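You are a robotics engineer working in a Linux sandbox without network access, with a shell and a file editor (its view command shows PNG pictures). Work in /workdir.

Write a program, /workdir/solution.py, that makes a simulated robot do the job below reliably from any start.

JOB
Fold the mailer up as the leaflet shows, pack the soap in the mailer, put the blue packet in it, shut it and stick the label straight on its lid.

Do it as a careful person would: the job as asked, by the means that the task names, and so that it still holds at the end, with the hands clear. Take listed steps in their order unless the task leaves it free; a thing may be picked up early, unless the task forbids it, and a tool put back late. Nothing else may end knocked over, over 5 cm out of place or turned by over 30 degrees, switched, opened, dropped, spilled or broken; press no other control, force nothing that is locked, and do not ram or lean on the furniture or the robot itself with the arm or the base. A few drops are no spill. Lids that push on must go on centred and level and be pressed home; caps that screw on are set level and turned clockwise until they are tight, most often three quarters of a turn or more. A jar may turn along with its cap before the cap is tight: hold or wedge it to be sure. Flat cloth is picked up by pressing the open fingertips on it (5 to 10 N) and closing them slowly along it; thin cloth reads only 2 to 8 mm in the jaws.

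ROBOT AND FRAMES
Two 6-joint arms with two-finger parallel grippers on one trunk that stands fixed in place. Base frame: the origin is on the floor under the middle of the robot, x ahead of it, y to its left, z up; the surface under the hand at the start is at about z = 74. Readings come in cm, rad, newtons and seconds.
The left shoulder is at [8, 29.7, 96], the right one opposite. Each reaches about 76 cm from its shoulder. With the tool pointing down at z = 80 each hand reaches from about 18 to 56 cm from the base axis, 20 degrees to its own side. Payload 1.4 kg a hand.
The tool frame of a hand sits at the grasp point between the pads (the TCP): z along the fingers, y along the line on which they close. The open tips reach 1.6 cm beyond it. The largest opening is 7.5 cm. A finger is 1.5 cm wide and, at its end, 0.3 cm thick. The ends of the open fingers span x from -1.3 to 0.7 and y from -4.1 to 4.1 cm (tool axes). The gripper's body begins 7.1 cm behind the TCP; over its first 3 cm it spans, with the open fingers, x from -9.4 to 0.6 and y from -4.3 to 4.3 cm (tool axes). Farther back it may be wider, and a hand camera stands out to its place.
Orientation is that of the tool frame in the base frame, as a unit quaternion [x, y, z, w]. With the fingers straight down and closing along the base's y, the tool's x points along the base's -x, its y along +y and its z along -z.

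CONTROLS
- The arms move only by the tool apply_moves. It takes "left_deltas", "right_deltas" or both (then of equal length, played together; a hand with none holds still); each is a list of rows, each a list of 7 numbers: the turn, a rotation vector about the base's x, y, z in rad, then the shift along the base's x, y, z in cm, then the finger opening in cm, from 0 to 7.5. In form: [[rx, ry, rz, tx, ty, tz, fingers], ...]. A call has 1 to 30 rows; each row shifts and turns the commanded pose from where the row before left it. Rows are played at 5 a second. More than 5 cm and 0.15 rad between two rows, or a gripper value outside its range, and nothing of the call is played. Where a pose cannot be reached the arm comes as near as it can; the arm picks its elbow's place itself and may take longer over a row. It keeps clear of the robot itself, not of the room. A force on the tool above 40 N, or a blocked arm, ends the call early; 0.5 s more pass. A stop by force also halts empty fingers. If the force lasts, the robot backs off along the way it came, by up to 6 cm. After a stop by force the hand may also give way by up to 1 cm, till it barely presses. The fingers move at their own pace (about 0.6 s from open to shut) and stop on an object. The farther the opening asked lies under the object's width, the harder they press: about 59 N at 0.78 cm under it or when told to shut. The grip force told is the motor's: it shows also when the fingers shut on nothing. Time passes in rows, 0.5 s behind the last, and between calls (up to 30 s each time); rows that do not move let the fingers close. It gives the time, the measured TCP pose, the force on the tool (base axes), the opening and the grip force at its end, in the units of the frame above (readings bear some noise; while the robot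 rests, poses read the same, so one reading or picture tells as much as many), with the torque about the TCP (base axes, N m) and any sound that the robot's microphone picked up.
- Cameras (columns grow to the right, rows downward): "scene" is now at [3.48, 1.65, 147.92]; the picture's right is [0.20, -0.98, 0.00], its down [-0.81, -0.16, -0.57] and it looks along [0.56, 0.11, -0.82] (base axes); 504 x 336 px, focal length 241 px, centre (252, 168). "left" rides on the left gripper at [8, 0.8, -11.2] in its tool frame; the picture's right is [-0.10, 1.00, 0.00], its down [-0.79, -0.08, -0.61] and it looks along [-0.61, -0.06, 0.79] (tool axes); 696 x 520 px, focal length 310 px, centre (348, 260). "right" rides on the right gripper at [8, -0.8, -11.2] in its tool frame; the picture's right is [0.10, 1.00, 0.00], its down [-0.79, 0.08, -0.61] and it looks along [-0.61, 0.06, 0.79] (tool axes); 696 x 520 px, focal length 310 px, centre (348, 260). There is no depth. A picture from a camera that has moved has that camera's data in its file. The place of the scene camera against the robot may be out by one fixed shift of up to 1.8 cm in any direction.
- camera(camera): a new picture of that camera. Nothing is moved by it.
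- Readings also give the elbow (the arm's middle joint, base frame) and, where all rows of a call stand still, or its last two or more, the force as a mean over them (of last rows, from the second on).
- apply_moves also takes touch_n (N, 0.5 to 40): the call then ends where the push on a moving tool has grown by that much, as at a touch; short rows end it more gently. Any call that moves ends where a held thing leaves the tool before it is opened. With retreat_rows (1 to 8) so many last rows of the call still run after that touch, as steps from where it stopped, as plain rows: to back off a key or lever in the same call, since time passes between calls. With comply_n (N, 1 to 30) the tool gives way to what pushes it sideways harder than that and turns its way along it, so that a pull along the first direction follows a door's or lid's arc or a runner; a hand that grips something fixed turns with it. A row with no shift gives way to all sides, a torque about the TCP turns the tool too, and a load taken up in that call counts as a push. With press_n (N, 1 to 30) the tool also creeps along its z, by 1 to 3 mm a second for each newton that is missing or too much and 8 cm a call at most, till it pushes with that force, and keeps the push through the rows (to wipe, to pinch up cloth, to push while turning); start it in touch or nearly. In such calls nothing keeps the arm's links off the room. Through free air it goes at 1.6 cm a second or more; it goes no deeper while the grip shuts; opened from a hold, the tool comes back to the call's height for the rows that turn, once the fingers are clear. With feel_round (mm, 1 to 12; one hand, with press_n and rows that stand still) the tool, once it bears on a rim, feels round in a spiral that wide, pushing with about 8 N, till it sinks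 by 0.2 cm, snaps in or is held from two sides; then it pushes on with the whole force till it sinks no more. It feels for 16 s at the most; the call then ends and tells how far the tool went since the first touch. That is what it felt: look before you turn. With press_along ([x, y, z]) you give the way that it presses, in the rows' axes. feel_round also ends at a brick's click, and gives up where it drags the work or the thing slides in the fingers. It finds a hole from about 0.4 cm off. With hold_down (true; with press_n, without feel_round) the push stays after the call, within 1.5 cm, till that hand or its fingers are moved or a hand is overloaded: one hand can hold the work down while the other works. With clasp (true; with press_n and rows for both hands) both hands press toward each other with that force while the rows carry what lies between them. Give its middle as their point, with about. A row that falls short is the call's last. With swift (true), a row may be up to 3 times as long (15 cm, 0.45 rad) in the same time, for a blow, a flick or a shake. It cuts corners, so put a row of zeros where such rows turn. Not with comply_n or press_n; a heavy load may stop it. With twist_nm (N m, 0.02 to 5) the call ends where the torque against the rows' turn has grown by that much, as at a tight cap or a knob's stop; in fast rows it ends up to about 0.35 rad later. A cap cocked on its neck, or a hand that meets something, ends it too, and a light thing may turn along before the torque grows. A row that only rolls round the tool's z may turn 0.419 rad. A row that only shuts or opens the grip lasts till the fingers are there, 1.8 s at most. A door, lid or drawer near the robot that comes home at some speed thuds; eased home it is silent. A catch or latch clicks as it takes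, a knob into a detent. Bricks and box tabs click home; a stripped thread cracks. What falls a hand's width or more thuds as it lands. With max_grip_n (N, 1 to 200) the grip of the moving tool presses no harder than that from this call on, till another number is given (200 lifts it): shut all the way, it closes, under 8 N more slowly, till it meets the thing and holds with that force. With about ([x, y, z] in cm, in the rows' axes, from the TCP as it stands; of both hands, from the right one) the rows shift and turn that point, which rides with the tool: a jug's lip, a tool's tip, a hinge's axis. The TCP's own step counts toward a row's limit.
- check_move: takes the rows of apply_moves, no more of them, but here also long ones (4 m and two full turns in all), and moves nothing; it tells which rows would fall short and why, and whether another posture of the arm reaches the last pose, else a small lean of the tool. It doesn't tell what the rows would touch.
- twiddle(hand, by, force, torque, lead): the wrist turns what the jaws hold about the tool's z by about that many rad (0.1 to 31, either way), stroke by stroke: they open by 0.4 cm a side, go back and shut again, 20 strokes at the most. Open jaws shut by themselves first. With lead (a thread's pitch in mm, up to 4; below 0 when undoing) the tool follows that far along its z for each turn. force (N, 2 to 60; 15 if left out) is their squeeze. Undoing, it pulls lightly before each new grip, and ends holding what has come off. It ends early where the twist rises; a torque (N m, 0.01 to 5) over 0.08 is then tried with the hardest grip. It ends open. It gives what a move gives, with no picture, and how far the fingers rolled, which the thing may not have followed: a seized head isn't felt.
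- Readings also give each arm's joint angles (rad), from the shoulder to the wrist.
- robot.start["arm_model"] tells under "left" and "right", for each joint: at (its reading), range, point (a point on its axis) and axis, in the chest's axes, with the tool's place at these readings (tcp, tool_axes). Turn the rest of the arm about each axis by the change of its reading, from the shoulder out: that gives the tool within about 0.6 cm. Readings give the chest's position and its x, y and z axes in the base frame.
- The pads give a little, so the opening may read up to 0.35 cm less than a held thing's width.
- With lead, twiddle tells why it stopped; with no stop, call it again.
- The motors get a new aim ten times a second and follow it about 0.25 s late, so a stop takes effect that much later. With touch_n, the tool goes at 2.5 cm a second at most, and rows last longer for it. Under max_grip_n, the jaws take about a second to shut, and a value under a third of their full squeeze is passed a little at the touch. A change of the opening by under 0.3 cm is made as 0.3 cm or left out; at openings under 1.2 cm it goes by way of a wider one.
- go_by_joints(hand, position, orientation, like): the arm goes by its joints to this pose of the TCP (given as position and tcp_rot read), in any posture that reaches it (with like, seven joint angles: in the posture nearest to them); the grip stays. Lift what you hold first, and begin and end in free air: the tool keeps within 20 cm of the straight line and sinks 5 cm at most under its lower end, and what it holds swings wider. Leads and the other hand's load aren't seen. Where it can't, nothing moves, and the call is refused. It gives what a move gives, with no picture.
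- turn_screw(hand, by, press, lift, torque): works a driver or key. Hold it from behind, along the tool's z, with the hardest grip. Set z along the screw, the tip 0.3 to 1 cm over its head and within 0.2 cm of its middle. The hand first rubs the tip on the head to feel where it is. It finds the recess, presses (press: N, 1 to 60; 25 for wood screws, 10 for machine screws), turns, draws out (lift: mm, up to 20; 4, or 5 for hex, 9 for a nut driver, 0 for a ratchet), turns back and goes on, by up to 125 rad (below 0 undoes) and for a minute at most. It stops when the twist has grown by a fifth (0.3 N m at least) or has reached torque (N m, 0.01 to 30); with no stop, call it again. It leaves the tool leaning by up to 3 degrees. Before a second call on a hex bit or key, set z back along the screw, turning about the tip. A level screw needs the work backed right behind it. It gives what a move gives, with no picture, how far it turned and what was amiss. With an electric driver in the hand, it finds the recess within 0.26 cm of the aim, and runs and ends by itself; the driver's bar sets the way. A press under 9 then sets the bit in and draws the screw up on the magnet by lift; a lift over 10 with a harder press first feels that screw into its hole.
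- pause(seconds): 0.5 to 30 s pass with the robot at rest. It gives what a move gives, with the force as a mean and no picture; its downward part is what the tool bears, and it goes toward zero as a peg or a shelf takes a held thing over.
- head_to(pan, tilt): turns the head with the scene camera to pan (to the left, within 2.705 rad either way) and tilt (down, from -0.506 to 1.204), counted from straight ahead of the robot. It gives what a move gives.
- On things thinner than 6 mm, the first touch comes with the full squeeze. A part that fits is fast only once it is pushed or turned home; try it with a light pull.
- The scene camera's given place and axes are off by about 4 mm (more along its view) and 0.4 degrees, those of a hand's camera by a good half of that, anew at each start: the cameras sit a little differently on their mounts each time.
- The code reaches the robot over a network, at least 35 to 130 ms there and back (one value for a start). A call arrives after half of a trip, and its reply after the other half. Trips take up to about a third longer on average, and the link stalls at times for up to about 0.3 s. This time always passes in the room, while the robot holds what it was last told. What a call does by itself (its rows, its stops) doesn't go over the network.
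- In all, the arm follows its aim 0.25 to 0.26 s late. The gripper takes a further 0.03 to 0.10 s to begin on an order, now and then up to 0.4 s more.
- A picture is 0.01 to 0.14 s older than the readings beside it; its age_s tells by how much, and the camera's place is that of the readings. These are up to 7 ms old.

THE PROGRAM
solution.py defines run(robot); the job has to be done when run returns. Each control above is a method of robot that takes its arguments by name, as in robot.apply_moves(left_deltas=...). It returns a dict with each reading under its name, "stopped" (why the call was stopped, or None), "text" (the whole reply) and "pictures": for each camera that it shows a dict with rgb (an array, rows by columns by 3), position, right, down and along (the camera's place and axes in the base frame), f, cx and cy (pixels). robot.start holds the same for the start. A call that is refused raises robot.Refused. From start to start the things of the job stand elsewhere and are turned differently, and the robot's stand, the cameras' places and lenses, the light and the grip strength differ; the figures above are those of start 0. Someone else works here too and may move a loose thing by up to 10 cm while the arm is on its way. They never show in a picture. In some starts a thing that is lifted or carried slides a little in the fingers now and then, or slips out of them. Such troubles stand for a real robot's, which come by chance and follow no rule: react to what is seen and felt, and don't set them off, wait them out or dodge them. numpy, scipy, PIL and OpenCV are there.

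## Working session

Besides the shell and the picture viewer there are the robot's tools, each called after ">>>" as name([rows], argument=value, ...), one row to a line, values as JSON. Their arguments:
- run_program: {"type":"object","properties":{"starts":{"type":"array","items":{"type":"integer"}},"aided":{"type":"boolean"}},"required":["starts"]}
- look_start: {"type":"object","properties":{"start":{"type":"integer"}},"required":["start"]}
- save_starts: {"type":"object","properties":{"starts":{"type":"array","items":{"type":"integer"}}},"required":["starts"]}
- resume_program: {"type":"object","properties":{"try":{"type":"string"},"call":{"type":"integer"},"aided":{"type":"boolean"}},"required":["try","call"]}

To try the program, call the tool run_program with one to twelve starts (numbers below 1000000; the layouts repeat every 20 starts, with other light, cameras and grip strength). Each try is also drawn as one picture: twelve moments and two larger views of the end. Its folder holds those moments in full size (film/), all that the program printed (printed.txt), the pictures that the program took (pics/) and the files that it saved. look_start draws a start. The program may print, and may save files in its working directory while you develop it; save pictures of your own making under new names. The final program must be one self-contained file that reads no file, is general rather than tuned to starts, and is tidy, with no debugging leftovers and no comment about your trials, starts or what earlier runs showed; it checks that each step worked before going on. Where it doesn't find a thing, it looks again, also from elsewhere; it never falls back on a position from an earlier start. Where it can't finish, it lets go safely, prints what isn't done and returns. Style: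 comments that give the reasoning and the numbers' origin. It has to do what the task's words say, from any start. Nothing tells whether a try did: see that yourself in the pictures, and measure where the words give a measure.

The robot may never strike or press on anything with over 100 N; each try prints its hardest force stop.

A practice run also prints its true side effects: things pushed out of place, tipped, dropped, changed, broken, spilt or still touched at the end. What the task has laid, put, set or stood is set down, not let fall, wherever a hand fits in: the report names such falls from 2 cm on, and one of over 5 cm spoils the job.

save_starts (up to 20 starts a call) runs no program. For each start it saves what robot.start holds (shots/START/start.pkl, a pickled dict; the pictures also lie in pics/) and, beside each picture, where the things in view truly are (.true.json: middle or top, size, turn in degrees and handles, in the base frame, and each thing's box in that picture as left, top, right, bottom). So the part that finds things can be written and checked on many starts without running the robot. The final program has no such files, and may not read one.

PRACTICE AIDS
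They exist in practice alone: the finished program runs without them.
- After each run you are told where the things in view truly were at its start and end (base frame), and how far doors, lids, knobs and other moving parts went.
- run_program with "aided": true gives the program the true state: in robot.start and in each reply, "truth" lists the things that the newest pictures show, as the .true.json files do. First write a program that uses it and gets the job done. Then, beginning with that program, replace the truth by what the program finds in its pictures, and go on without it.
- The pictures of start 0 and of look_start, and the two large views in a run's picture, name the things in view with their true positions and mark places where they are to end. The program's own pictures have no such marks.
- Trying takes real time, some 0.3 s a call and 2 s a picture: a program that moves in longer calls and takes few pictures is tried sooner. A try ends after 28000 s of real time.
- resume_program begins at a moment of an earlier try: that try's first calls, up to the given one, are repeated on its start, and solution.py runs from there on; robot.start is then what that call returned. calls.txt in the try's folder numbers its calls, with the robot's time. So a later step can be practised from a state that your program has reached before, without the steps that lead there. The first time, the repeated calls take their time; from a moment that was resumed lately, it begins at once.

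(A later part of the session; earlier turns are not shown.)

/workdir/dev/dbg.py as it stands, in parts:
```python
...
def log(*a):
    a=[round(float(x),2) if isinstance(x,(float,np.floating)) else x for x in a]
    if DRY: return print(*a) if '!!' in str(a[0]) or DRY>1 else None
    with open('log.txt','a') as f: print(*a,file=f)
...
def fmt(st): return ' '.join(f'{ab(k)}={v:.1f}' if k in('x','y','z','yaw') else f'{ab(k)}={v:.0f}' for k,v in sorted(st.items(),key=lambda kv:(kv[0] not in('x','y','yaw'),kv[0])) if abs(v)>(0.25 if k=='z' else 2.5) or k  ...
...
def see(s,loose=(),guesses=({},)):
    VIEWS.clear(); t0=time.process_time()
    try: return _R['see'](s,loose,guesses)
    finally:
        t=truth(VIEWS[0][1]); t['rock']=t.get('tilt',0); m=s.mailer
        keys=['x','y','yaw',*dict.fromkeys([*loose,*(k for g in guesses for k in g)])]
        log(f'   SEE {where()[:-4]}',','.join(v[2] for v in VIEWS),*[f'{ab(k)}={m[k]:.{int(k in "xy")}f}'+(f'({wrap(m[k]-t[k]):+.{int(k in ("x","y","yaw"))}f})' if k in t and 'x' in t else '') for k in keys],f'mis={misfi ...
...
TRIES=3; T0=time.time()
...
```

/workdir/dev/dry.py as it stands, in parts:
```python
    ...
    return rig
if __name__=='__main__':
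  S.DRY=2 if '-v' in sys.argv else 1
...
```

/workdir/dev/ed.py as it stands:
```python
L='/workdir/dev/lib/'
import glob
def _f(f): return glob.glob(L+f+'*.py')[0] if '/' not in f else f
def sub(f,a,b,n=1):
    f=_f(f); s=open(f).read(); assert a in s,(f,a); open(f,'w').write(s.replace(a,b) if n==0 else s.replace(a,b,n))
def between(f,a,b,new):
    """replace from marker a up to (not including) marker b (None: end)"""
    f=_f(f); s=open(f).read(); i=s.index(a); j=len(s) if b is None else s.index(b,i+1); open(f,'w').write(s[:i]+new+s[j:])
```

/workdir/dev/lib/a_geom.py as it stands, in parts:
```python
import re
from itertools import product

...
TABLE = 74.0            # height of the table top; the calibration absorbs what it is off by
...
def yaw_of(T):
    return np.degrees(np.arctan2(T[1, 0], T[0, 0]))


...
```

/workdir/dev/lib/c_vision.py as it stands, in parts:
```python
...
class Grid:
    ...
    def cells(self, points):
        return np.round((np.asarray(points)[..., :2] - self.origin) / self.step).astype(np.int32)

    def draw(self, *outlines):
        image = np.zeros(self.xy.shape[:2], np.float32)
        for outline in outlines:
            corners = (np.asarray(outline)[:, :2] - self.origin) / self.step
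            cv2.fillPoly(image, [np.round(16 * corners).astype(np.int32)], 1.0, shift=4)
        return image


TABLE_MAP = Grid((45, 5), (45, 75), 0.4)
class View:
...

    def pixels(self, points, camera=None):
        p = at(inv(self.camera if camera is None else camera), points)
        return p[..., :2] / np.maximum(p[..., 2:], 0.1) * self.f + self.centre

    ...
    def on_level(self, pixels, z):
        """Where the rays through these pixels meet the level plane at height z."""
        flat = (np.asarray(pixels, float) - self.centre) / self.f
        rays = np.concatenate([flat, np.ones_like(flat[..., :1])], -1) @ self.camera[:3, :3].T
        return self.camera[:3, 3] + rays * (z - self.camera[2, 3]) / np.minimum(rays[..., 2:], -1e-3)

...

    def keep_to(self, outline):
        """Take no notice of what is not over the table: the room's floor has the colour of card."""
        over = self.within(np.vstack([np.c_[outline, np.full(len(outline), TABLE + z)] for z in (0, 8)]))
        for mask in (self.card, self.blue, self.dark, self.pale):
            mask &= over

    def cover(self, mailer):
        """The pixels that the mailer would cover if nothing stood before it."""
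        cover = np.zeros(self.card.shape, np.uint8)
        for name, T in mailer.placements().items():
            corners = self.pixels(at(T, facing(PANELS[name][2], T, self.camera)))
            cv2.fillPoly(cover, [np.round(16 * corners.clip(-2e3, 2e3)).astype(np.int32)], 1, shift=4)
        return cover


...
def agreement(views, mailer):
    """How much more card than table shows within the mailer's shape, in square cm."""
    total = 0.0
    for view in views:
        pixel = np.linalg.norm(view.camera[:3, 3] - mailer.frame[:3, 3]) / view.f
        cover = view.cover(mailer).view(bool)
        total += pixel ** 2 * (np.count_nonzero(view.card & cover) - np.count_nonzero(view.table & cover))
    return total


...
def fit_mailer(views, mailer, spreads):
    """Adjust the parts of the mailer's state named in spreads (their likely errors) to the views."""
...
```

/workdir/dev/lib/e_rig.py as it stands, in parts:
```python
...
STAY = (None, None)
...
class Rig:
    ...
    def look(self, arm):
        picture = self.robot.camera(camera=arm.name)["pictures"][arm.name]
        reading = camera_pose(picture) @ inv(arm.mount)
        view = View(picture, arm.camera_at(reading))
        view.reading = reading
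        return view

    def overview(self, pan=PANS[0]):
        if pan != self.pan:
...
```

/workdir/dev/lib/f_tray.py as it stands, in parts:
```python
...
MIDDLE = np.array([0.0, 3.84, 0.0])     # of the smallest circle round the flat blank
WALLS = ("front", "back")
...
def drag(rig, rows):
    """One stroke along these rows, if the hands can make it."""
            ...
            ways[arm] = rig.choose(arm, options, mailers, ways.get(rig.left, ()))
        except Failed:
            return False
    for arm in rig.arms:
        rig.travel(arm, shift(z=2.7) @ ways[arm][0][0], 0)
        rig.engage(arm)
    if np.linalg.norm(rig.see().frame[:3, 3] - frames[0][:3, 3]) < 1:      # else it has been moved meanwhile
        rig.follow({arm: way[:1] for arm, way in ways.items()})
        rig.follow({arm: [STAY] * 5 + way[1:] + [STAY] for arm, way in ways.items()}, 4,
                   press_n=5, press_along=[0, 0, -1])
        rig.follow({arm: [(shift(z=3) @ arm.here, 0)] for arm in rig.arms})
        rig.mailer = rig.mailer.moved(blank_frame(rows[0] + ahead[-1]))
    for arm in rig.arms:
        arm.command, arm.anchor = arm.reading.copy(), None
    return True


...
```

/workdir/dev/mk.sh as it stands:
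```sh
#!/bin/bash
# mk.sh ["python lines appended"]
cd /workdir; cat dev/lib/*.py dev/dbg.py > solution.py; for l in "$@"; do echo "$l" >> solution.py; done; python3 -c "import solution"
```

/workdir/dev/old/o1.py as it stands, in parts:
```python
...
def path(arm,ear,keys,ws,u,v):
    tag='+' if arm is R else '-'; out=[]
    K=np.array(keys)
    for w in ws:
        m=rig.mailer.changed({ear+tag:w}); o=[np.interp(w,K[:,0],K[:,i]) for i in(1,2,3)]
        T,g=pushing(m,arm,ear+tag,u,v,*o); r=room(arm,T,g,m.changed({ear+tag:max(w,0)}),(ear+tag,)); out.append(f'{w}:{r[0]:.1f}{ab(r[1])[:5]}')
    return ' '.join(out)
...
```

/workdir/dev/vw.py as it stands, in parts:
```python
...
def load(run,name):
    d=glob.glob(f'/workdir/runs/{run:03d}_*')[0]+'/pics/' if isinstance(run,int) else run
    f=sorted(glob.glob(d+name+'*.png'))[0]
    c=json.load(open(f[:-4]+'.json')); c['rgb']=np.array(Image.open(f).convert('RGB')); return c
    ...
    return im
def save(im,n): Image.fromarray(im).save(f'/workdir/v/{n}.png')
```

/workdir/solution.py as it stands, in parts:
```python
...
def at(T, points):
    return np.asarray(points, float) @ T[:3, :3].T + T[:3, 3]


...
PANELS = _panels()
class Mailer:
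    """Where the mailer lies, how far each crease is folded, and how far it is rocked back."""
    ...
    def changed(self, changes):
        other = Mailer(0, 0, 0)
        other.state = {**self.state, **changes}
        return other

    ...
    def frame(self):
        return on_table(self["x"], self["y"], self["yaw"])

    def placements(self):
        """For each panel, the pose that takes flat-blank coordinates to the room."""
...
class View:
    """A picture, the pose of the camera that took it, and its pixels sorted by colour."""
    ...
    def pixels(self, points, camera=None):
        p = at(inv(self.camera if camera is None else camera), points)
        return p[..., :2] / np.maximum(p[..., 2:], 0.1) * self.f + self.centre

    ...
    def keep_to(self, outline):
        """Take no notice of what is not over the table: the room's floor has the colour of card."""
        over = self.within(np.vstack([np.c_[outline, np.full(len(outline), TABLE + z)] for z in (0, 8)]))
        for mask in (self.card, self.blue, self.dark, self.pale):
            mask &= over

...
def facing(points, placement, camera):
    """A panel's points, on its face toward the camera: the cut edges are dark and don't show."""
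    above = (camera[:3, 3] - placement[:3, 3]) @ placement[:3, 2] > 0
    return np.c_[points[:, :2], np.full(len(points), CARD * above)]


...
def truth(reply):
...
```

```bash
cd /workdir && cat > dev/lg <<'EOF'
#!/usr/bin/env python3
"""lg START [steps a-b] [width] [run]: log of the last run on that start"""
import sys,glob,re
a=sys.argv[1:]; d=sorted(glob.glob(f'/workdir/runs/{int(a[3]):03d}_start{a[0]}' if len(a)>3 else f'/workdir/runs/*_start{a[0]}'))[-1]
r=[int(x) for x in (a[1].rstrip('f') if len(a)>1 else '0-99').split('-')]; w=int(a[2]) if len(a)>2 else 170; k=-1; seen=set()
for l in open(d+'/log.txt'):
    if l.startswith('STEP'):
        k=int(l.split()[1])
        if k in seen and len(a)>1 and a[1].endswith('f'): k=-1
        seen.add(k)
    l=l.rstrip()
    if r[0]<=k<=r[-1] and not re.fullmatch(r'\d+ \S+ \w*( [LR])* \|',l): print(l[:w])
EOF
cat > dev/sm <<'EOF'
#!/bin/bash
# sm [run]: troubles of each start of a run
cd /workdir; r=${1:-$(ls runs | tail -1 | cut -c1-3)}
for d in runs/$(printf %03d $((10#$r)))_*; do echo "== $d"; grep -E '^ *!!|^END|^GAVE|^UNTIL|^Trouble|^Not done' $d/log.txt | uniq | cut -c1-${2:-200}; done
EOF
chmod +x dev/lg dev/sm; dev/lg 23 0-3f; dev/sm
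```

```text
STEP 0 finding the things call 0 t=0 real=0
4 calibrate:5 follow L R | x=37.1 yaw=-84 soap=57.1,25.3,74.9,-99,0 packet=35.8,36.7,74.8,-66,0 label=54.3,-26.1,81.5,-86,0
   FIND feeder  38s 0.85 [ 58.9 -25.5 -84. ] |
   FIND goods soap 39s 0.6 [57.4 24.9 80.5] |
   FIND goods packet 40s 0.74 [ 36.5  36.6 113.5] |
DONE x=37.1 yaw=-84.0
SITES lift=34,5,-60 walls=34,5,-99 ears-=39,4,-90 ears+=39,8,-90 side-=39,4,-90 pack=39,2,-90 wing=39,4,-90 shut=41,4,-90
BLOCKS feeder=59,-26,-84/12x12x8 soap=57,25,80/8x5x2 packet=36,37,114/6x4x2 thing 1=79,-13,-91/50x21x27 thing 2=43,57,-83/23x25x6 thing 3=45,79,-90/1x3x6 thing 4=50,79,-9
STEP 1 making room call 40 t=82 real=71
   SEE make_room:3 41s x=37.5(+0.4) y=-0.1(-0.2) yaw=-84(-0.0) mis=0.000 0s |
   FIND goods soap 42s 0.58 [57.4 24.9 80. ] |
90 pick_up:10 travel L F-4,1,0 |
   FIND goods soap 44l 0.86 [57.4 25.3 80.5] |
97 pick_up:23 follow L g5.18 |
98 pick_up:27 go L e-0.1,0.1,-0.4 g5.18 | soap=56.9,24.7,78,-99,0
102 make_room:15 travel L g5.18 | soap=46.7,38,78.2,-179,1
104 set_down:6 feel L g5.18 | soap=46.8,38,75,-179,0
105 set_down:6 feel L g5.18 |
   FIND goods soap 55s 0.61 [47.2 37.6  2. ] |
   FIND goods packet 56s 0.73 [ 36.4  36.6 115.5] |
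DONE x=37.1 yaw=-84.0
STEP 2 folding the front wall call 56 t=111 real=98
   SEE slide_blank:4 57s x=37.5(+0.4) y=-0.1(-0.2) yaw=-84(-0.0) mis=0.000 0s |
   SEE drag:21 60s,61l,62r x=37.4(+0.4) y=-0.0(-0.2) yaw=-84(-0.0) mis=0.000 0s |
128 drag:23 follow L e1.7,-0.7,-0.3 F2,-1,6 R e-0.3,-0.8,-0.3 F-1,-3,4 | x=35.5 y=2.8 yaw=-76
129 drag:25 follow L e0.1,0.1,-0.8 R e-0.1,0.1,-0.6 |
   SEE slide_blank:4 66s,67l,68r x=35.7(+0.3) y=2.9(-0.1) yaw=-76(-0.1) mis=0.000 0s |
   SEE drag:21 71s,72l,73r x=35.7(+0.3) y=2.9(-0.1) yaw=-76(-0.1) mis=0.000 0s |
138 drag:23 follow L e1.9,-0.8,-0.3 F3,-2,5 R F-1,-1,5 | x=33.4 y=5.2 yaw=-67
139 drag:25 follow L e-0.0,-0.0,-0.9 R e0.0,-0.0,-0.5 |
   SEE slide_blank:4 77s,78l,79r x=33.7(+0.4) y=5.1(-0.1) yaw=-66(+0.2) mis=0.000 0s |
   SEE drag:21 82s,83l,84r x=33.6(+0.3) y=5.2(-0.0) yaw=-67(-0.1) mis=0.000 0s |
147 drag:23 follow L e1.5,-0.4,-0.3 F2,-0,6 R e-0.7,-0.4,-0.2 F-1,-2,5 |
148 drag:25 follow L e0.0,0.0,-0.7 R e-0.2,0.1,-0.6 |
   SEE slide_blank:4 88s,89l,90r x=33.6(+0.3) y=5.1(-0.2) yaw=-66(-0.0) mis=0.000 0s |
   SEE drag:21 93s,94l,95r x=33.6(+0.4) y=5.2(-0.1) yaw=-66(-0.3) mis=0.000 0s |
155 drag:23 follow L e1.4,-0.4,-0.3 R e-0.5,-0.4,-0.2 F-1,-0,7 |
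156 drag:25 follow L e-0.0,0.1,-0.7 R e0.1,0.0,-0.5 |
   SEE slide_blank:4 99s,100l,101r x=33.6(+0.4) y=5.1(-0.1) yaw=-66(-0.0) mis=0.000 0s |
   SEE drag:21 104s,105l,106r x=33.6(+0.4) y=5.2(-0.1) yaw=-66(-0.3) mis=0.000 0s |
163 drag:23 follow L e1.3,-0.5,-0.2 R e-0.6,-0.4,-0.2 F-3,-2,6 |
164 drag:25 follow L e-0.0,-0.0,-0.6 R e0.0,-0.0,-0.5 |
   SEE slide_blank:4 110s,111l,112r x=33.5(+0.3) y=5.1(-0.1) yaw=-65(-0.1) mis=0.000 0s |
   SEE drag:21 115s,116l,117r x=33.5(+0.3) y=5.2(-0.1) yaw=-66(-0.3) mis=0.000 0s |
171 drag:23 follow L e1.1,-0.5,-0.2 F3,-0,5 R e-0.8,-0.4,-0.2 F-3,-3,6 |
172 drag:25 follow L e-0.0,0.0,-0.6 R e-0.2,-0.0,-0.6 | yaw=-65
   SEE slide_blank:4 121s,122l,123r x=33.5(+0.3) y=5.2(-0.2) yaw=-65(-0.1) mis=0.000 0s |
   SEE drag:21 126s,127l,128r x=33.5(+0.4) y=5.2(-0.1) yaw=-65(-0.3) mis=0.000 0s |
179 drag:23 follow L e1.0,-0.4,-0.3 F2,-0,6 R e-0.6,-0.3,-0.2 F-2,-1,5 |
180 drag:25 follow L e-0.1,0.0,-0.7 R e0.0,0.1,-0.7 |
   SEE slide_blank:4 132s,133l,134r x=33.5(+0.4) y=5.1(-0.2) yaw=-65(-0.0) mis=0.000 0s |
198 hold:7 press R e0.0,-0.4,-0.5 F-5,-4,28 |
   SEE lift_lid:10 140s,141r x=33.7(+0.6) y=5.1(-0.2) yaw=-65(+0.1) mis=0.000 0s |
208 lift_lid:19 move L e-0.7,1.3,-0.2 F-3,5,1 |
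212 lift_lid:20 move L e-0.2,1.3,-0.6 F1,4,-1 | back=24 lid=12
214 lift_lid:21 move L | back=4 lid=-2
222 lift_lid:22 move L e0.1,0.6,-0.5 | back=60 lid=12
228 lift_lid:24 move L | back=24 lid=1
   SEE lift_lid:27 154s,155r x=33.8(+0.5) y=5.1(-0.2) yaw=-66(-0.0) back=23(-1) mis=0.000 0s |
230 lift_lid:28 lift_off R e0.1,-0.4,-2.3 |
241 fold_front:12 go L | x=33.8 y=5.6 tilt=24 z=2.1
   SEE fold_front:15 160s,161l,162r x=33.6(-0.2) y=5.3(-0.3) yaw=-66(-0.1) back=22(-1) rock=23(-1) mis=0.000 0s |
256 fold_front:20 pinch R e0.7,0.9,0.7 g0.26 | yaw=-67 tilt=15 z=1.4 front=51 back=22
258 fold_front:26 move R e0.0,0.7,0.4 g0.26 | x=34.7 y=6.6 tilt=11 front=77
260 fold_front:28 carry R e0.5,0.7,0.3 g0.26 | y=5.6 yaw=-98 z=0.9
262 fold_front:30 feel R g0.26 | tilt=0 z=0.1 front=88
264 fold_front:30 feel R g0.26 |
265 fold_front:30 feel R g0.26 |
267 fold_front:30 feel R g0.26 | x=35.1 y=6.0
271 fold_front:32 move R e0.3,0.3,0.5 F0,1,7 g0.3 | x=34.7 y=5.3 tilt=3 front=141 fe+=-6 fe-=-6
282 fold_front:33 wait | fe+=-12 fe-=-12
286 fold_front:34 move R g0.26 | x=34.2 tilt=0 front=88 fe+=-1 fe-=-1
287 fold_front:35 move R | tilt=12 z=1.1 front=85
289 fold_front:36 move R | x=33.6 yaw=-101 tilt=22 z=1.9 front=81
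   SEE fold_front:38 178s,179r x=33.4(-0.2) y=5.1(+0.1) yaw=-101(+0.3) front=72(-9) back=25(+2) rock=24(+2) mis=0.000 1s |
DONE x=33.6 y=5.3 yaw=-101.0 back=22 front=81 tilt=22 z=1.9
STEP 3 folding the back wall call 179 t=289 real=352
307 hold:6 go R | x=33.1 tilt=1 z=0.1
308 hold:7 press R F1,-2,25 |
   SEE fold_back:6 185s x=33.5(+0.4) y=4.9(-0.2) yaw=-101(+0.0) front=71(-9) back=22 mis=0.000 0s |
317 fold_back:8 move L | lid=17 be+=-4
327 fold_back:9 wait | lid=15 be+=-8
331 fold_back:10 move L | be+=-1 lid=5 back=82
   SEE fold_back:12 190s x=33.5(+0.5) y=4.9(-0.2) yaw=-101(-0.0) front=71 back=85(+3) mis=0.000 0s |
333 fold_back:13 lift_off R e-0.2,0.1,-1.0 |
DONE x=33.1 y=5.3 yaw=-101.0 back=82 front=81 lid=5
== runs/055_start22
!! TROUBLE 4 the trunk is in the right hand's way ['<lambda>', 'fold_ears', 'take_front', 'approach', 'travel', 'route'] x=30.9 y=7.5 yaw=-101.0 back=82 front=80 lid=4
GAVE UP
== runs/055_start23
!! TROUBLE 4 the trunk is in the right hand's way ['<lambda>', 'fold_ears', 'take_front', 'approach', 'travel', 'route'] x=33.1 y=5.3 yaw=-101.0 back=82 front=81 lid=5
GAVE UP
== runs/055_start34
!! TROUBLE 2 the front wall did not stay up ['fold_front'] x=32.7 y=5.3 yaw=-98.0 back=22 front=80 tilt=22 z=1.9
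!! TROUBLE 2 the trunk is in the right hand's way ['fold_front', 'approach', 'travel', 'route'] x=32.7 y=5.3 yaw=-98.0 back=22 front=80 tilt=22 z=1.9
GAVE UP
```

```bash
cd /workdir && for s in 22 34; do dev/lg $s 0-3f 330 | grep -E 'SITES|BLOCKS|slide_blank|drag:23|lift_lid:2[0-4]|front:38|FIND' | cut -c1-330 | head -24; done; cat > dev/vv.py <<'EOF'
import sys;sys.path.insert(0,'/workdir')
from solution import *
import glob
from PIL import Image
def rd(start,run=None): return sorted(glob.glob(f'/workdir/runs/{run:03d}_start{start}' if run else f'/workdir/runs/*_start{start}'))[-1]
def lv(start,n,run=None): return lf(glob.glob(f'{rd(start,run)}/view_{n:03d}_*')[0])
def lf(f):
    d=pickle.load(open(f,'rb'))
    if 'png' in d: d['rgb']=cv2.imdecode(d['png'],1)
    v=View(d,d['camera']); v.truth=truth(dict(truth=d['truth'] or [])); v.things={t['name']:t for t in d['truth'] or []}; v.file=f; v.where=d.get('where')
    v.m=Mailer(0,0,0).changed(d['ms']) if d.get('ms') else None
    if 'scene' in f and d.get('table') is not None: v.keep_to(d['table'])
    return v
def sv(im,n='a'): Image.fromarray(np.clip(im,0,255).astype(np.uint8)).save(f'/workdir/v/{n}.png')
def drawn(v,m=None,size=440,half=24,masks=False):
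    im=v.rgb.copy(); m=m or v.m
    if masks: im=0.5*im+127*np.dstack([v.card|v.pale,v.table|v.pale,v.blue|v.pale])
    if 'scene' in v.file and m is not None and half:
        c=v.pixels(m.frame[:3,3]+[3,0,4]); r=half*v.f/np.linalg.norm(v.camera[:3,3]-m.frame[:3,3]); k=size/2/r; o=np.array([size/2,size*3/8])-k*c
    else: k=size/im.shape[1]; o=np.zeros(2)
    im=cv2.warpAffine(im,np.array([[k,0,o[0]],[0,k,o[1]]]),(size,size*3//4),flags=cv2.INTER_CUBIC).clip(0,255).astype(np.uint8)
    v.to=lambda p:(16*(k*v.pixels(p)+o)).clip(-3e4,3e4).astype(np.int32)
    return im
def lines(v,im,m,col=(0,255,255)):
    for name,T in m.placements().items(): cv2.polylines(im,[v.to(at(T,facing(PANELS[name][2],T,v.camera)))],True,col,1,cv2.LINE_AA,4)
    return im
def tile(ims,cols=3,n='a'):
    ims=list(ims)+[0*ims[0]]*(-len(ims)%cols if len(ims)>cols else 0); sv(np.vstack([np.hstack(ims[k:k+cols]) for k in range(0,len(ims),cols)]),n)
if __name__=='__main__':
    # vv.py START[:RUN] n n ... [m] [l] [sSIZE] [cCOLS]
    s,*r=map(int,sys.argv[1].split(':')); ims=[]; A=sys.argv[2:]; opt=lambda c,d:next((int(a[1:]) for a in A if a[0]==c),d)
    for n in [int(a) for a in A if a.isdigit()]:
        v=lv(s,n,*r); im=drawn(v,size=opt('s',440),half=opt('h',24),masks='m' in A)
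        if 'l' in A: lines(v,im,v.m)
        if 'scene' not in v.file: im=np.ascontiguousarray(im[::-1,::-1])
        cv2.putText(im,str(n),(2,14),0,.5,(255,255,0),1); ims.append(im)
    tile(ims,opt('c',3))
EOF
python3 dev/vv.py 23 38 178 179 185 190 141
```

```text
   FIND feeder  38s 0.7 [ 58.6 -25.2 -90. ] |
   FIND goods soap 39s 0.56 [32.7 49.3 72. ] |
   FIND goods packet 40s 0.55 [ 51.7  28.7 122.5] |
SITES lift=34,5,-60 walls=34,7,-99 ears-=39,4,-90 ears+=39,8,-90 side-=39,4,-90 pack=39,4,-90 wing=39,4,-90 shut=41,4,-90
BLOCKS feeder=59,-25,-90/12x12x8 soap=33,49,72/8x5x2 packet=52,29,123/6x4x2 thing 1=80,24,-96/51x24x27 thing 2=44,71,-82/21x26x6
   FIND goods soap 42s 0.55 [32.7 49.3 72. ] |
   FIND goods packet 43s 0.57 [ 51.6  28.7 122.5] |
   FIND goods packet 45l 0.85 [ 56.8  28.5 119. ] | packet=55.6,28.5,74.8,-60,0
   FIND goods packet 47l 0.86 [ 58.6  28.5 119. ] |
   FIND goods packet 49l 0.87 [ 58.8  28.5 119. ] |
   FIND goods packet 62s 0.65 [41.  37.9 47.5] |
   SEE slide_blank:4 63s x=35.5(+1.7) y=4.8(-0.2) yaw=-72(-0.0) mis=0.000 0s |
134 drag:23 follow L e2.0,-0.6,-0.5 F3,-1,6 R e0.1,-0.7,-0.3 | x=32.6 y=5.5 yaw=-67
   SEE slide_blank:4 73s,74l,75r x=34.1(+1.6) y=5.3(-0.3) yaw=-67(-0.1) mis=0.000 0s |
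143 drag:23 follow L e1.5,-0.3,-0.4 R F-0,-2,4 |
   SEE slide_blank:4 84s,85l,86r x=33.9(+1.5) y=5.3(-0.2) yaw=-66(-0.3) mis=0.000 0s |
151 drag:23 follow L e1.5,-0.4,-0.4 F3,1,5 R F-2,-2,6 |
   SEE slide_blank:4 95s,96l,97r x=33.9(+1.6) y=5.2(-0.3) yaw=-66(-0.0) mis=0.000 0s |
159 drag:23 follow L e1.3,-0.3,-0.4 F2,-0,6 R F-0,0,5 |
   SEE slide_blank:4 106s,107l,108r x=33.8(+1.5) y=5.2(-0.3) yaw=-66(-0.2) mis=0.000 0s |
167 drag:23 follow L e1.3,-0.3,-0.4 F1,1,4 R F-1,-2,6 |
   SEE slide_blank:4 117s,118l,119r x=33.9(+1.6) y=5.2(-0.3) yaw=-65(-0.2) mis=0.000 0s |
175 drag:23 follow L e1.5,-0.3,-0.4 F2,-0,4 R F1,-1,6 |
   SEE slide_blank:4 128s,129l,130r x=33.8(+1.5) y=5.2(-0.2) yaw=-65(-0.2) mis=0.000 0s |
   FIND feeder  38s 0.84 [  49.3  -32.7 -126. ] |
   FIND goods soap 39s 0.59 [ 32.3  29.8 158.5] |
   FIND goods packet 40s 0.66 [50.9 23.2 52.5] |
SITES lift=34,5,-60 walls=32,5,-95 ears-=39,4,-90 ears+=39,4,-90 side-=39,4,-90 pack=39,2,-90 wing=39,4,-90 shut=41,4,-90
BLOCKS feeder=49,-33,-126/12x12x8 soap=32,30,158/8x5x2 packet=51,23,53/6x4x2 thing 1=78,-0,-99/52x30x27 thing 2=42,62,-88/22x24x6 thing 3=32,78,-90/2x2x6
   FIND goods soap 42s 0.57 [ 32.3  29.9 158. ] |
   FIND goods soap 44l 0.75 [ 32.   30.2 157. ] |
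   FIND goods soap 56s 0.61 [35.2 36.4 90. ] |
   FIND goods packet 57s 0.67 [50.9 23.2 51.5] |
   FIND goods packet 59l 0.85 [50.6 23.4 52. ] |
   FIND goods packet 71s 0.66 [47.3 39.7 43.5] |
   SEE slide_blank:4 72s x=38.1(-0.4) y=2.7(-0.0) yaw=-79(-0.5) mis=0.021 0s |
154 drag:23 follow L e2.3,-0.8,-0.2 F4,-0,8 R e0.5,-0.4,-0.3 F-1,-2,6 | x=35.5 y=4.6 yaw=-65
   SEE slide_blank:4 82s,83l,84r x=34.9(-0.5) y=4.7(+0.1) yaw=-64(+0.2) mis=0.009 0s |
162 drag:23 follow L e1.7,-0.6,-0.2 F2,-1,5 R e0.6,-0.2,-0.3 | x=34.8
   SEE slide_blank:4 93s,94l,95r x=34.2(-0.5) y=5.0(+0.0) yaw=-63(+0.1) mis=0.007 0s |
193 lift_lid:20 move L e-0.3,1.3,-0.5 | back=24 lid=12
195 lift_lid:21 move L | back=4 lid=-2
203 lift_lid:22 move L e0.1,0.6,-0.4 | back=59 lid=12
208 lift_lid:24 move L | back=25 lid=1
   SEE fold_front:38 138s,139r x=31.5(-1.2) y=5.4(+0.3) yaw=-98(+0.0) front=70(-10) back=26(+4) rock=25(+3) mis=0.000 1s |
```

View /workdir/v/a.png

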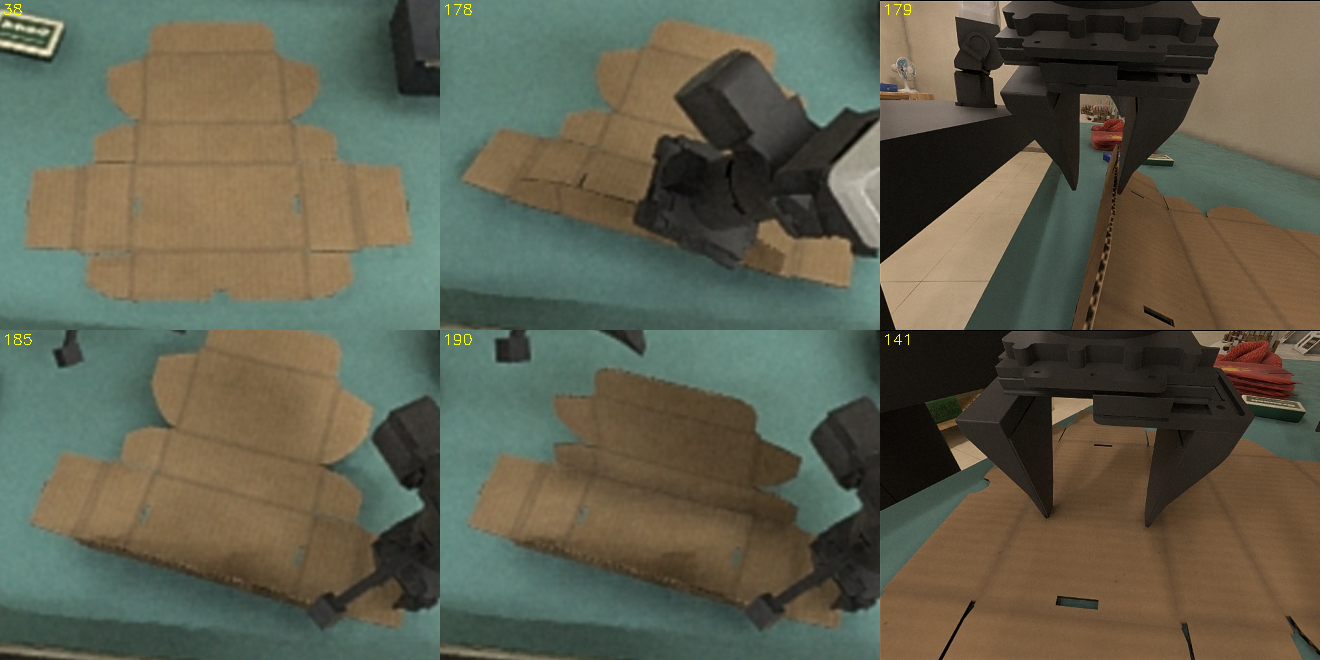

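```bash
cd /workdir && python3 - <<'EOF'
import sys; sys.path.insert(0,'/workdir/dev')
from ed import *
between('c_','    def keep_to(','    def cover(','''    def keep_to(self, outline):
        """Take no notice of what is not over the table: the room's floor has the colour of card."""
        pixels = np.dstack(np.indices(self.card.shape)[::-1])
        top, high = (cv2.remap(TABLE_MAP.draw(outline), TABLE_MAP.cells(self.on_level(pixels, TABLE + z)),
                               None, cv2.INTER_NEAREST) > 0 for z in (0, 8))
        self.card &= top
        for mask in (self.blue, self.dark, self.pale):
            mask &= top | high

''')
sub('c_','return np.round((np.asarray(points)[..., :2] - self.origin) / self.step).astype(np.int32)','return ((np.asarray(points)[..., :2] - self.origin) / self.step).astype(np.float32)')
sub('c_','''            corners = (np.asarray(outline)[:, :2] - self.origin) / self.step
            cv2.fillPoly(image, [np.round(16 * corners).astype(np.int32)], 1.0, shift=4)''','''            cv2.fillPoly(image, [np.round(16 * self.cells(outline)).astype(np.int32)], 1.0, shift=4)''')
sub('c_','''    def pixels(self, points, camera=None):''','''    @cached_property
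    def votes(self):
        """+1 on card and -1 on the table, but nothing on the blurred pixels at their borders."""
        card, table = (cv2.erode(mask.astype(np.float32), np.ones((3, 3))) for mask in (self.card, self.table))
        return card - table

    def pixels(self, points, camera=None):''')
sub('a_','from itertools','from functools import cached_property\nfrom itertools')
sub('c_','''        cover = view.cover(mailer).view(bool)
        total += pixel ** 2 * (np.count_nonzero(view.card & cover) - np.count_nonzero(view.table & cover))
''','''        total += pixel ** 2 * view.votes[view.cover(mailer).view(bool)].sum()
''')
sub('e_','''        view.reading = reading
''','''        view.reading = reading
        if self.table is not None:
            view.keep_to(self.table)
''')
sub('f_','''[STAY] * 5 + way[1:] + [STAY] for arm, way in ways.items()}, 4,
                   press_n=5,''','''[STAY] * DP[0] + way[1:] + [STAY] for arm, way in ways.items()}, DP[1],
                   press_n=DP[2],''')
EOF
cat > /tmp/e.py <<'EOF'
def exp(rig):
    global DP
    k=1
    for DP in((5,4,5),(5,4,5),(12,4,5),(12,4,5),(5,2,5),(5,2,5),(8,4,9),(8,4,9),(8,4,3),(8,4,3),(8,2,9),(8,2,9)):
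        F=rig.see().frame; a=np.r_[at(F,MIDDLE)[:2],yaw_of(F)]; d=np.array([-3,3,35])*k; k=-k
        drag(rig,np.linspace(a,a+d,8))
        F=rig.see().frame; log('RES',DP,d,np.r_[at(F,MIDDLE)[:2],yaw_of(F)]-a)
STEPS=list(STEPS); STEPS[2]=('exp',exp); UNTIL=2; TRIES=1; RESUME='/workdir/runs/055_start23/keep_2.pkl'
EOF
dev/mk.sh "$(cat /tmp/e.py)"
cat > dev/t3.py <<'EOF'
from vv import *
for s,ns,loose,g in((23,(178,179),('front','back','rock'),dict(rock=22)),(23,(185,),WALLS,dict(front=86)),(23,(190,),WALLS,dict(front=86,back=82)),(34,(138,139),('front','back','rock'),dict(rock=22))):
    vs=[lv(s,n,55) for n in ns]; m=fit_mailer(vs,vs[0].m.changed(g),dict(x=1,y=1,yaw=4,**dict.fromkeys(loose,6))); print(fmt(m.state),'|',fmt(vs[0].truth))
EOF
sed -i "s/if 'scene' in f and d.get('table')/if d.get('table')/" dev/vv.py; python3 dev/t3.py
```

```text
x=33.4 y=5.1 yaw=-100.9 back=25 front=77 rock=24 | x=33.6 y=5.0 yaw=-101.0 back=22 front=81 tilt=22 z=1.9
x=33.6 y=4.9 yaw=-100.9 back=22 front=79 | x=33.1 y=5.1 yaw=-100.9 front=80
x=33.5 y=4.9 yaw=-100.7 back=85 front=78 | x=33.0 y=5.1 yaw=-100.7 back=82 lid=5
x=31.5 y=5.4 yaw=-97.7 back=26 front=73 rock=25 | x=32.7 y=5.1 yaw=-98.0 back=22 front=80 tilt=22 z=1.9
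```

>>> resume_program(try="055_start23", call=56, aided=true)

```text
start 23: the program ran to its end; ended at 311 s after 171 calls; force stops 0; side effects: none; picture: runs/056_start23/film.png
truly, at the start (base frame, cm): mailer middle [37.1, 0.1, 74.1], turned -84.0 degrees; soap middle [57.1, 25.3, 74.9], turned -99.0 degrees; mailer inside top [37.5, 0.1, 74.3], turned -84.0 degrees; blue packet middle [35.8, 36.7, 74.8], turned -66.0 degrees; label middle [54.3, -26.1, 81.5], turned -86.0 degrees; mailer right front ear middle [30.6, -11.9, 74.1], turned to -0.0 degrees (shut 90.0, open 0.0); mailer right outer wall middle [38.3, -11.8, 74.1], turned to -0.0 degrees (shut 90.0, open 0.0); mailer front wall middle [29.3, -0.7, 74.1], turned to 0.0 degrees (shut 90.0, open 0.0); mailer right wall top middle [38.7, -14.8, 74.1], turned to -0.0 degrees (shut 90.0, open 0.0); mailer right inner wall middle [39.0, -17.7, 74.1], turned to 0.0 degrees (shut 90.0, open 0.0); mailer left front ear middle [28.3, 10.4, 74.1], turned to -0.0 degrees (shut 90.0, open 0.0); mailer left wall top middle [35.5, 15.0, 74.1], turned to -0.0 degrees (shut 90.0, open 0.0); mailer left inner wall middle [35.2, 17.9, 74.1], turned to -0.0 degrees (shut 90.0, open 0.0); mailer left outer wall middle [35.8, 12.0, 74.1], turned to -0.0 degrees (shut 90.0, open 0.0); mailer right back ear middle [45.9, -10.2, 74.1], turned to 0.0 degrees (shut 90.0, open 0.0); mailer back wall middle [44.8, 0.9, 74.1], turned to -0.0 degrees (shut 90.0, open 0.0)
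truly, at the end (base frame, cm): mailer middle [41.8, 4.1, 74.2], turned -56.0 degrees; mailer inside top [42.1, 4.4, 74.3], turned -56.0 degrees; blue packet middle [35.8, 36.7, 74.8], turned -66.0 degrees; label middle [54.3, -26.1, 81.5], turned -86.0 degrees; mailer back wall middle [48.3, 8.6, 74.2], turned to -0.0 degrees (shut 90.0, open 0.0); mailer right outer wall middle [48.6, -5.8, 74.2], turned to 0.0 degrees (shut 90.0, open 0.0); mailer right front ear middle [41.8, -9.5, 74.2], turned to 0.0 degrees (shut 90.0, open 0.0); mailer left back ear middle [41.8, 17.7, 74.2], turned to 0.4 degrees (shut 90.0, open 0.0); mailer left lid wing middle [48.9, 21.2, 74.2], turned to 0.1 degrees (shut 90.0, open 0.0); mailer front wall middle [35.4, -0.3, 74.2], turned to 0.0 degrees (shut 90.0, open 0.0); mailer lid middle [54.5, 12.9, 74.2], turned to 0.0 degrees (shut 90.0, open 0.0); mailer right wall top middle [50.3, -8.2, 74.2], turned to -0.0 degrees (shut 90.0, open 0.0); mailer right inner wall middle [51.9, -10.6, 74.2], turned to -0.0 degrees (shut 90.0, open 0.0); mailer left outer wall middle [35.0, 14.0, 74.2], turned to 0.2 degrees (shut 90.0, open 0.0); mailer right back ear middle [54.5, -0.8, 74.2], turned to 0.1 degrees (shut 90.0, open 0.0); mailer left wall top middle [33.3, 16.5, 74.2], turned to 0.0 degrees (shut 90.0, open 0.0)
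truly, parts that move: mailer right front ear turns from 90 (shut) to 0 (open) degrees: -0 at the start, -0 to -0 on the way, 0 at the end; mailer right outer wall turns from 90 (shut) to 0 (open) degrees: -0 at the start, -0 to -0 on the way, 0 at the end; mailer front wall turns from 90 (shut) to 0 (open) degrees: 0 at the start, 0 to 0 on the way, 0 at the end; mailer right wall top turns from 90 (shut) to 0 (open) degrees: -0 at the start, -0 to -0 on the way, -0 at the end; mailer right inner wall turns from 90 (shut) to 0 (open) degrees: 0 at the start, 0 to 0 on the way, -0 at the end; mailer left front ear turns from 90 (shut) to 0 (open) degrees: -0 at the start, -0 to -0 on the way, 0 at the end; mailer left wall top turns from 90 (shut) to 0 (open) degrees: -0 at the start, -0 to -0 on the way, 0 at the end; mailer left inner wall turns from 90 (shut) to 0 (open) degrees: -0 at the start, -0 to -0 on the way, 0 at the end
```

```bash
cd /workdir; dev/lg 23 | grep -E 'RES|drag:23|!!|TEXT' | cut -d'|' -f1
```

```text
132 drag:23 follow L e2.1,-0.4,-0.2 F3,-0,7 R e-0.4,-0.5,-0.2 
RES (5, 4, 5) [-3  3 35] [-1.9   3.03 28.64]
146 drag:23 follow L e-1.4,0.9,-0.3 F-3,3,5 R e1.8,0.7,-0.4 F2,-1,6 
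RES (5, 4, 5) [  3  -3 -35] [  3.23  -2.08 -24.29]
161 drag:23 follow L e2.2,-0.5,-0.2 F4,-1,7 R e-0.6,-0.5,-0.2 F-2,-2,4 
RES (12, 4, 5) [-3  3 35] [-2.    2.72 25.49]
178 drag:23 follow L e-1.0,0.7,-0.3 F-1,0,6 R e2.0,0.8,-0.5 F4,0,5 
RES (12, 4, 5) [  3  -3 -35] [  3.3   -1.89 -23.66]
196 drag:23 follow L e1.8,-0.3,-0.2 F3,1,8 R e-0.6,-0.4,-0.2 
RES (5, 2, 5) [-3  3 35] [-3.14  2.57 30.39]
215 drag:23 follow L e-1.4,0.8,-0.3 F-3,1,5 R e1.9,0.7,-0.4 F3,0,5 
RES (5, 2, 5) [  3  -3 -35] [  3.14  -1.97 -22.54]
229 drag:23 follow L e4.0,-0.4,-0.3 F6,2,11 R e-1.5,-1.0,-0.2 F-2,-3,8 
RES (8, 4, 9) [-3  3 35] [-1.93  2.12 20.69]
244 drag:23 follow L e-2.8,1.6,-0.4 F-5,3,8 R e2.5,1.0,-0.6 F3,-2,8 
RES (8, 4, 9) [  3  -3 -35] [  2.84  -1.07 -18.76]
258 drag:23 follow L e1.4,-0.2,-0.2 F2,-0,5 R 
RES (8, 4, 3) [-3  3 35] [-2.34  2.65 25.96]
272 drag:23 follow L e-0.9,0.4,-0.3 R e1.4,0.6,-0.3 F4,-0,5 
RES (8, 4, 3) [  3  -3 -35] [  1.88  -1.42 -16.81]
290 drag:23 follow L e4.0,-0.3,-0.3 F6,3,11 R e-1.2,-0.8,-0.2 F-3,-3,7 
RES (8, 2, 9) [-3  3 35] [-1.75  2.14 20.53]
310 drag:23 follow L e-2.8,1.7,-0.4 F-7,4,9 R e2.6,0.9,-0.6 F4,-1,10 
RES (8, 2, 9) [  3  -3 -35] [  2.65  -0.91 -17.2 ]
```

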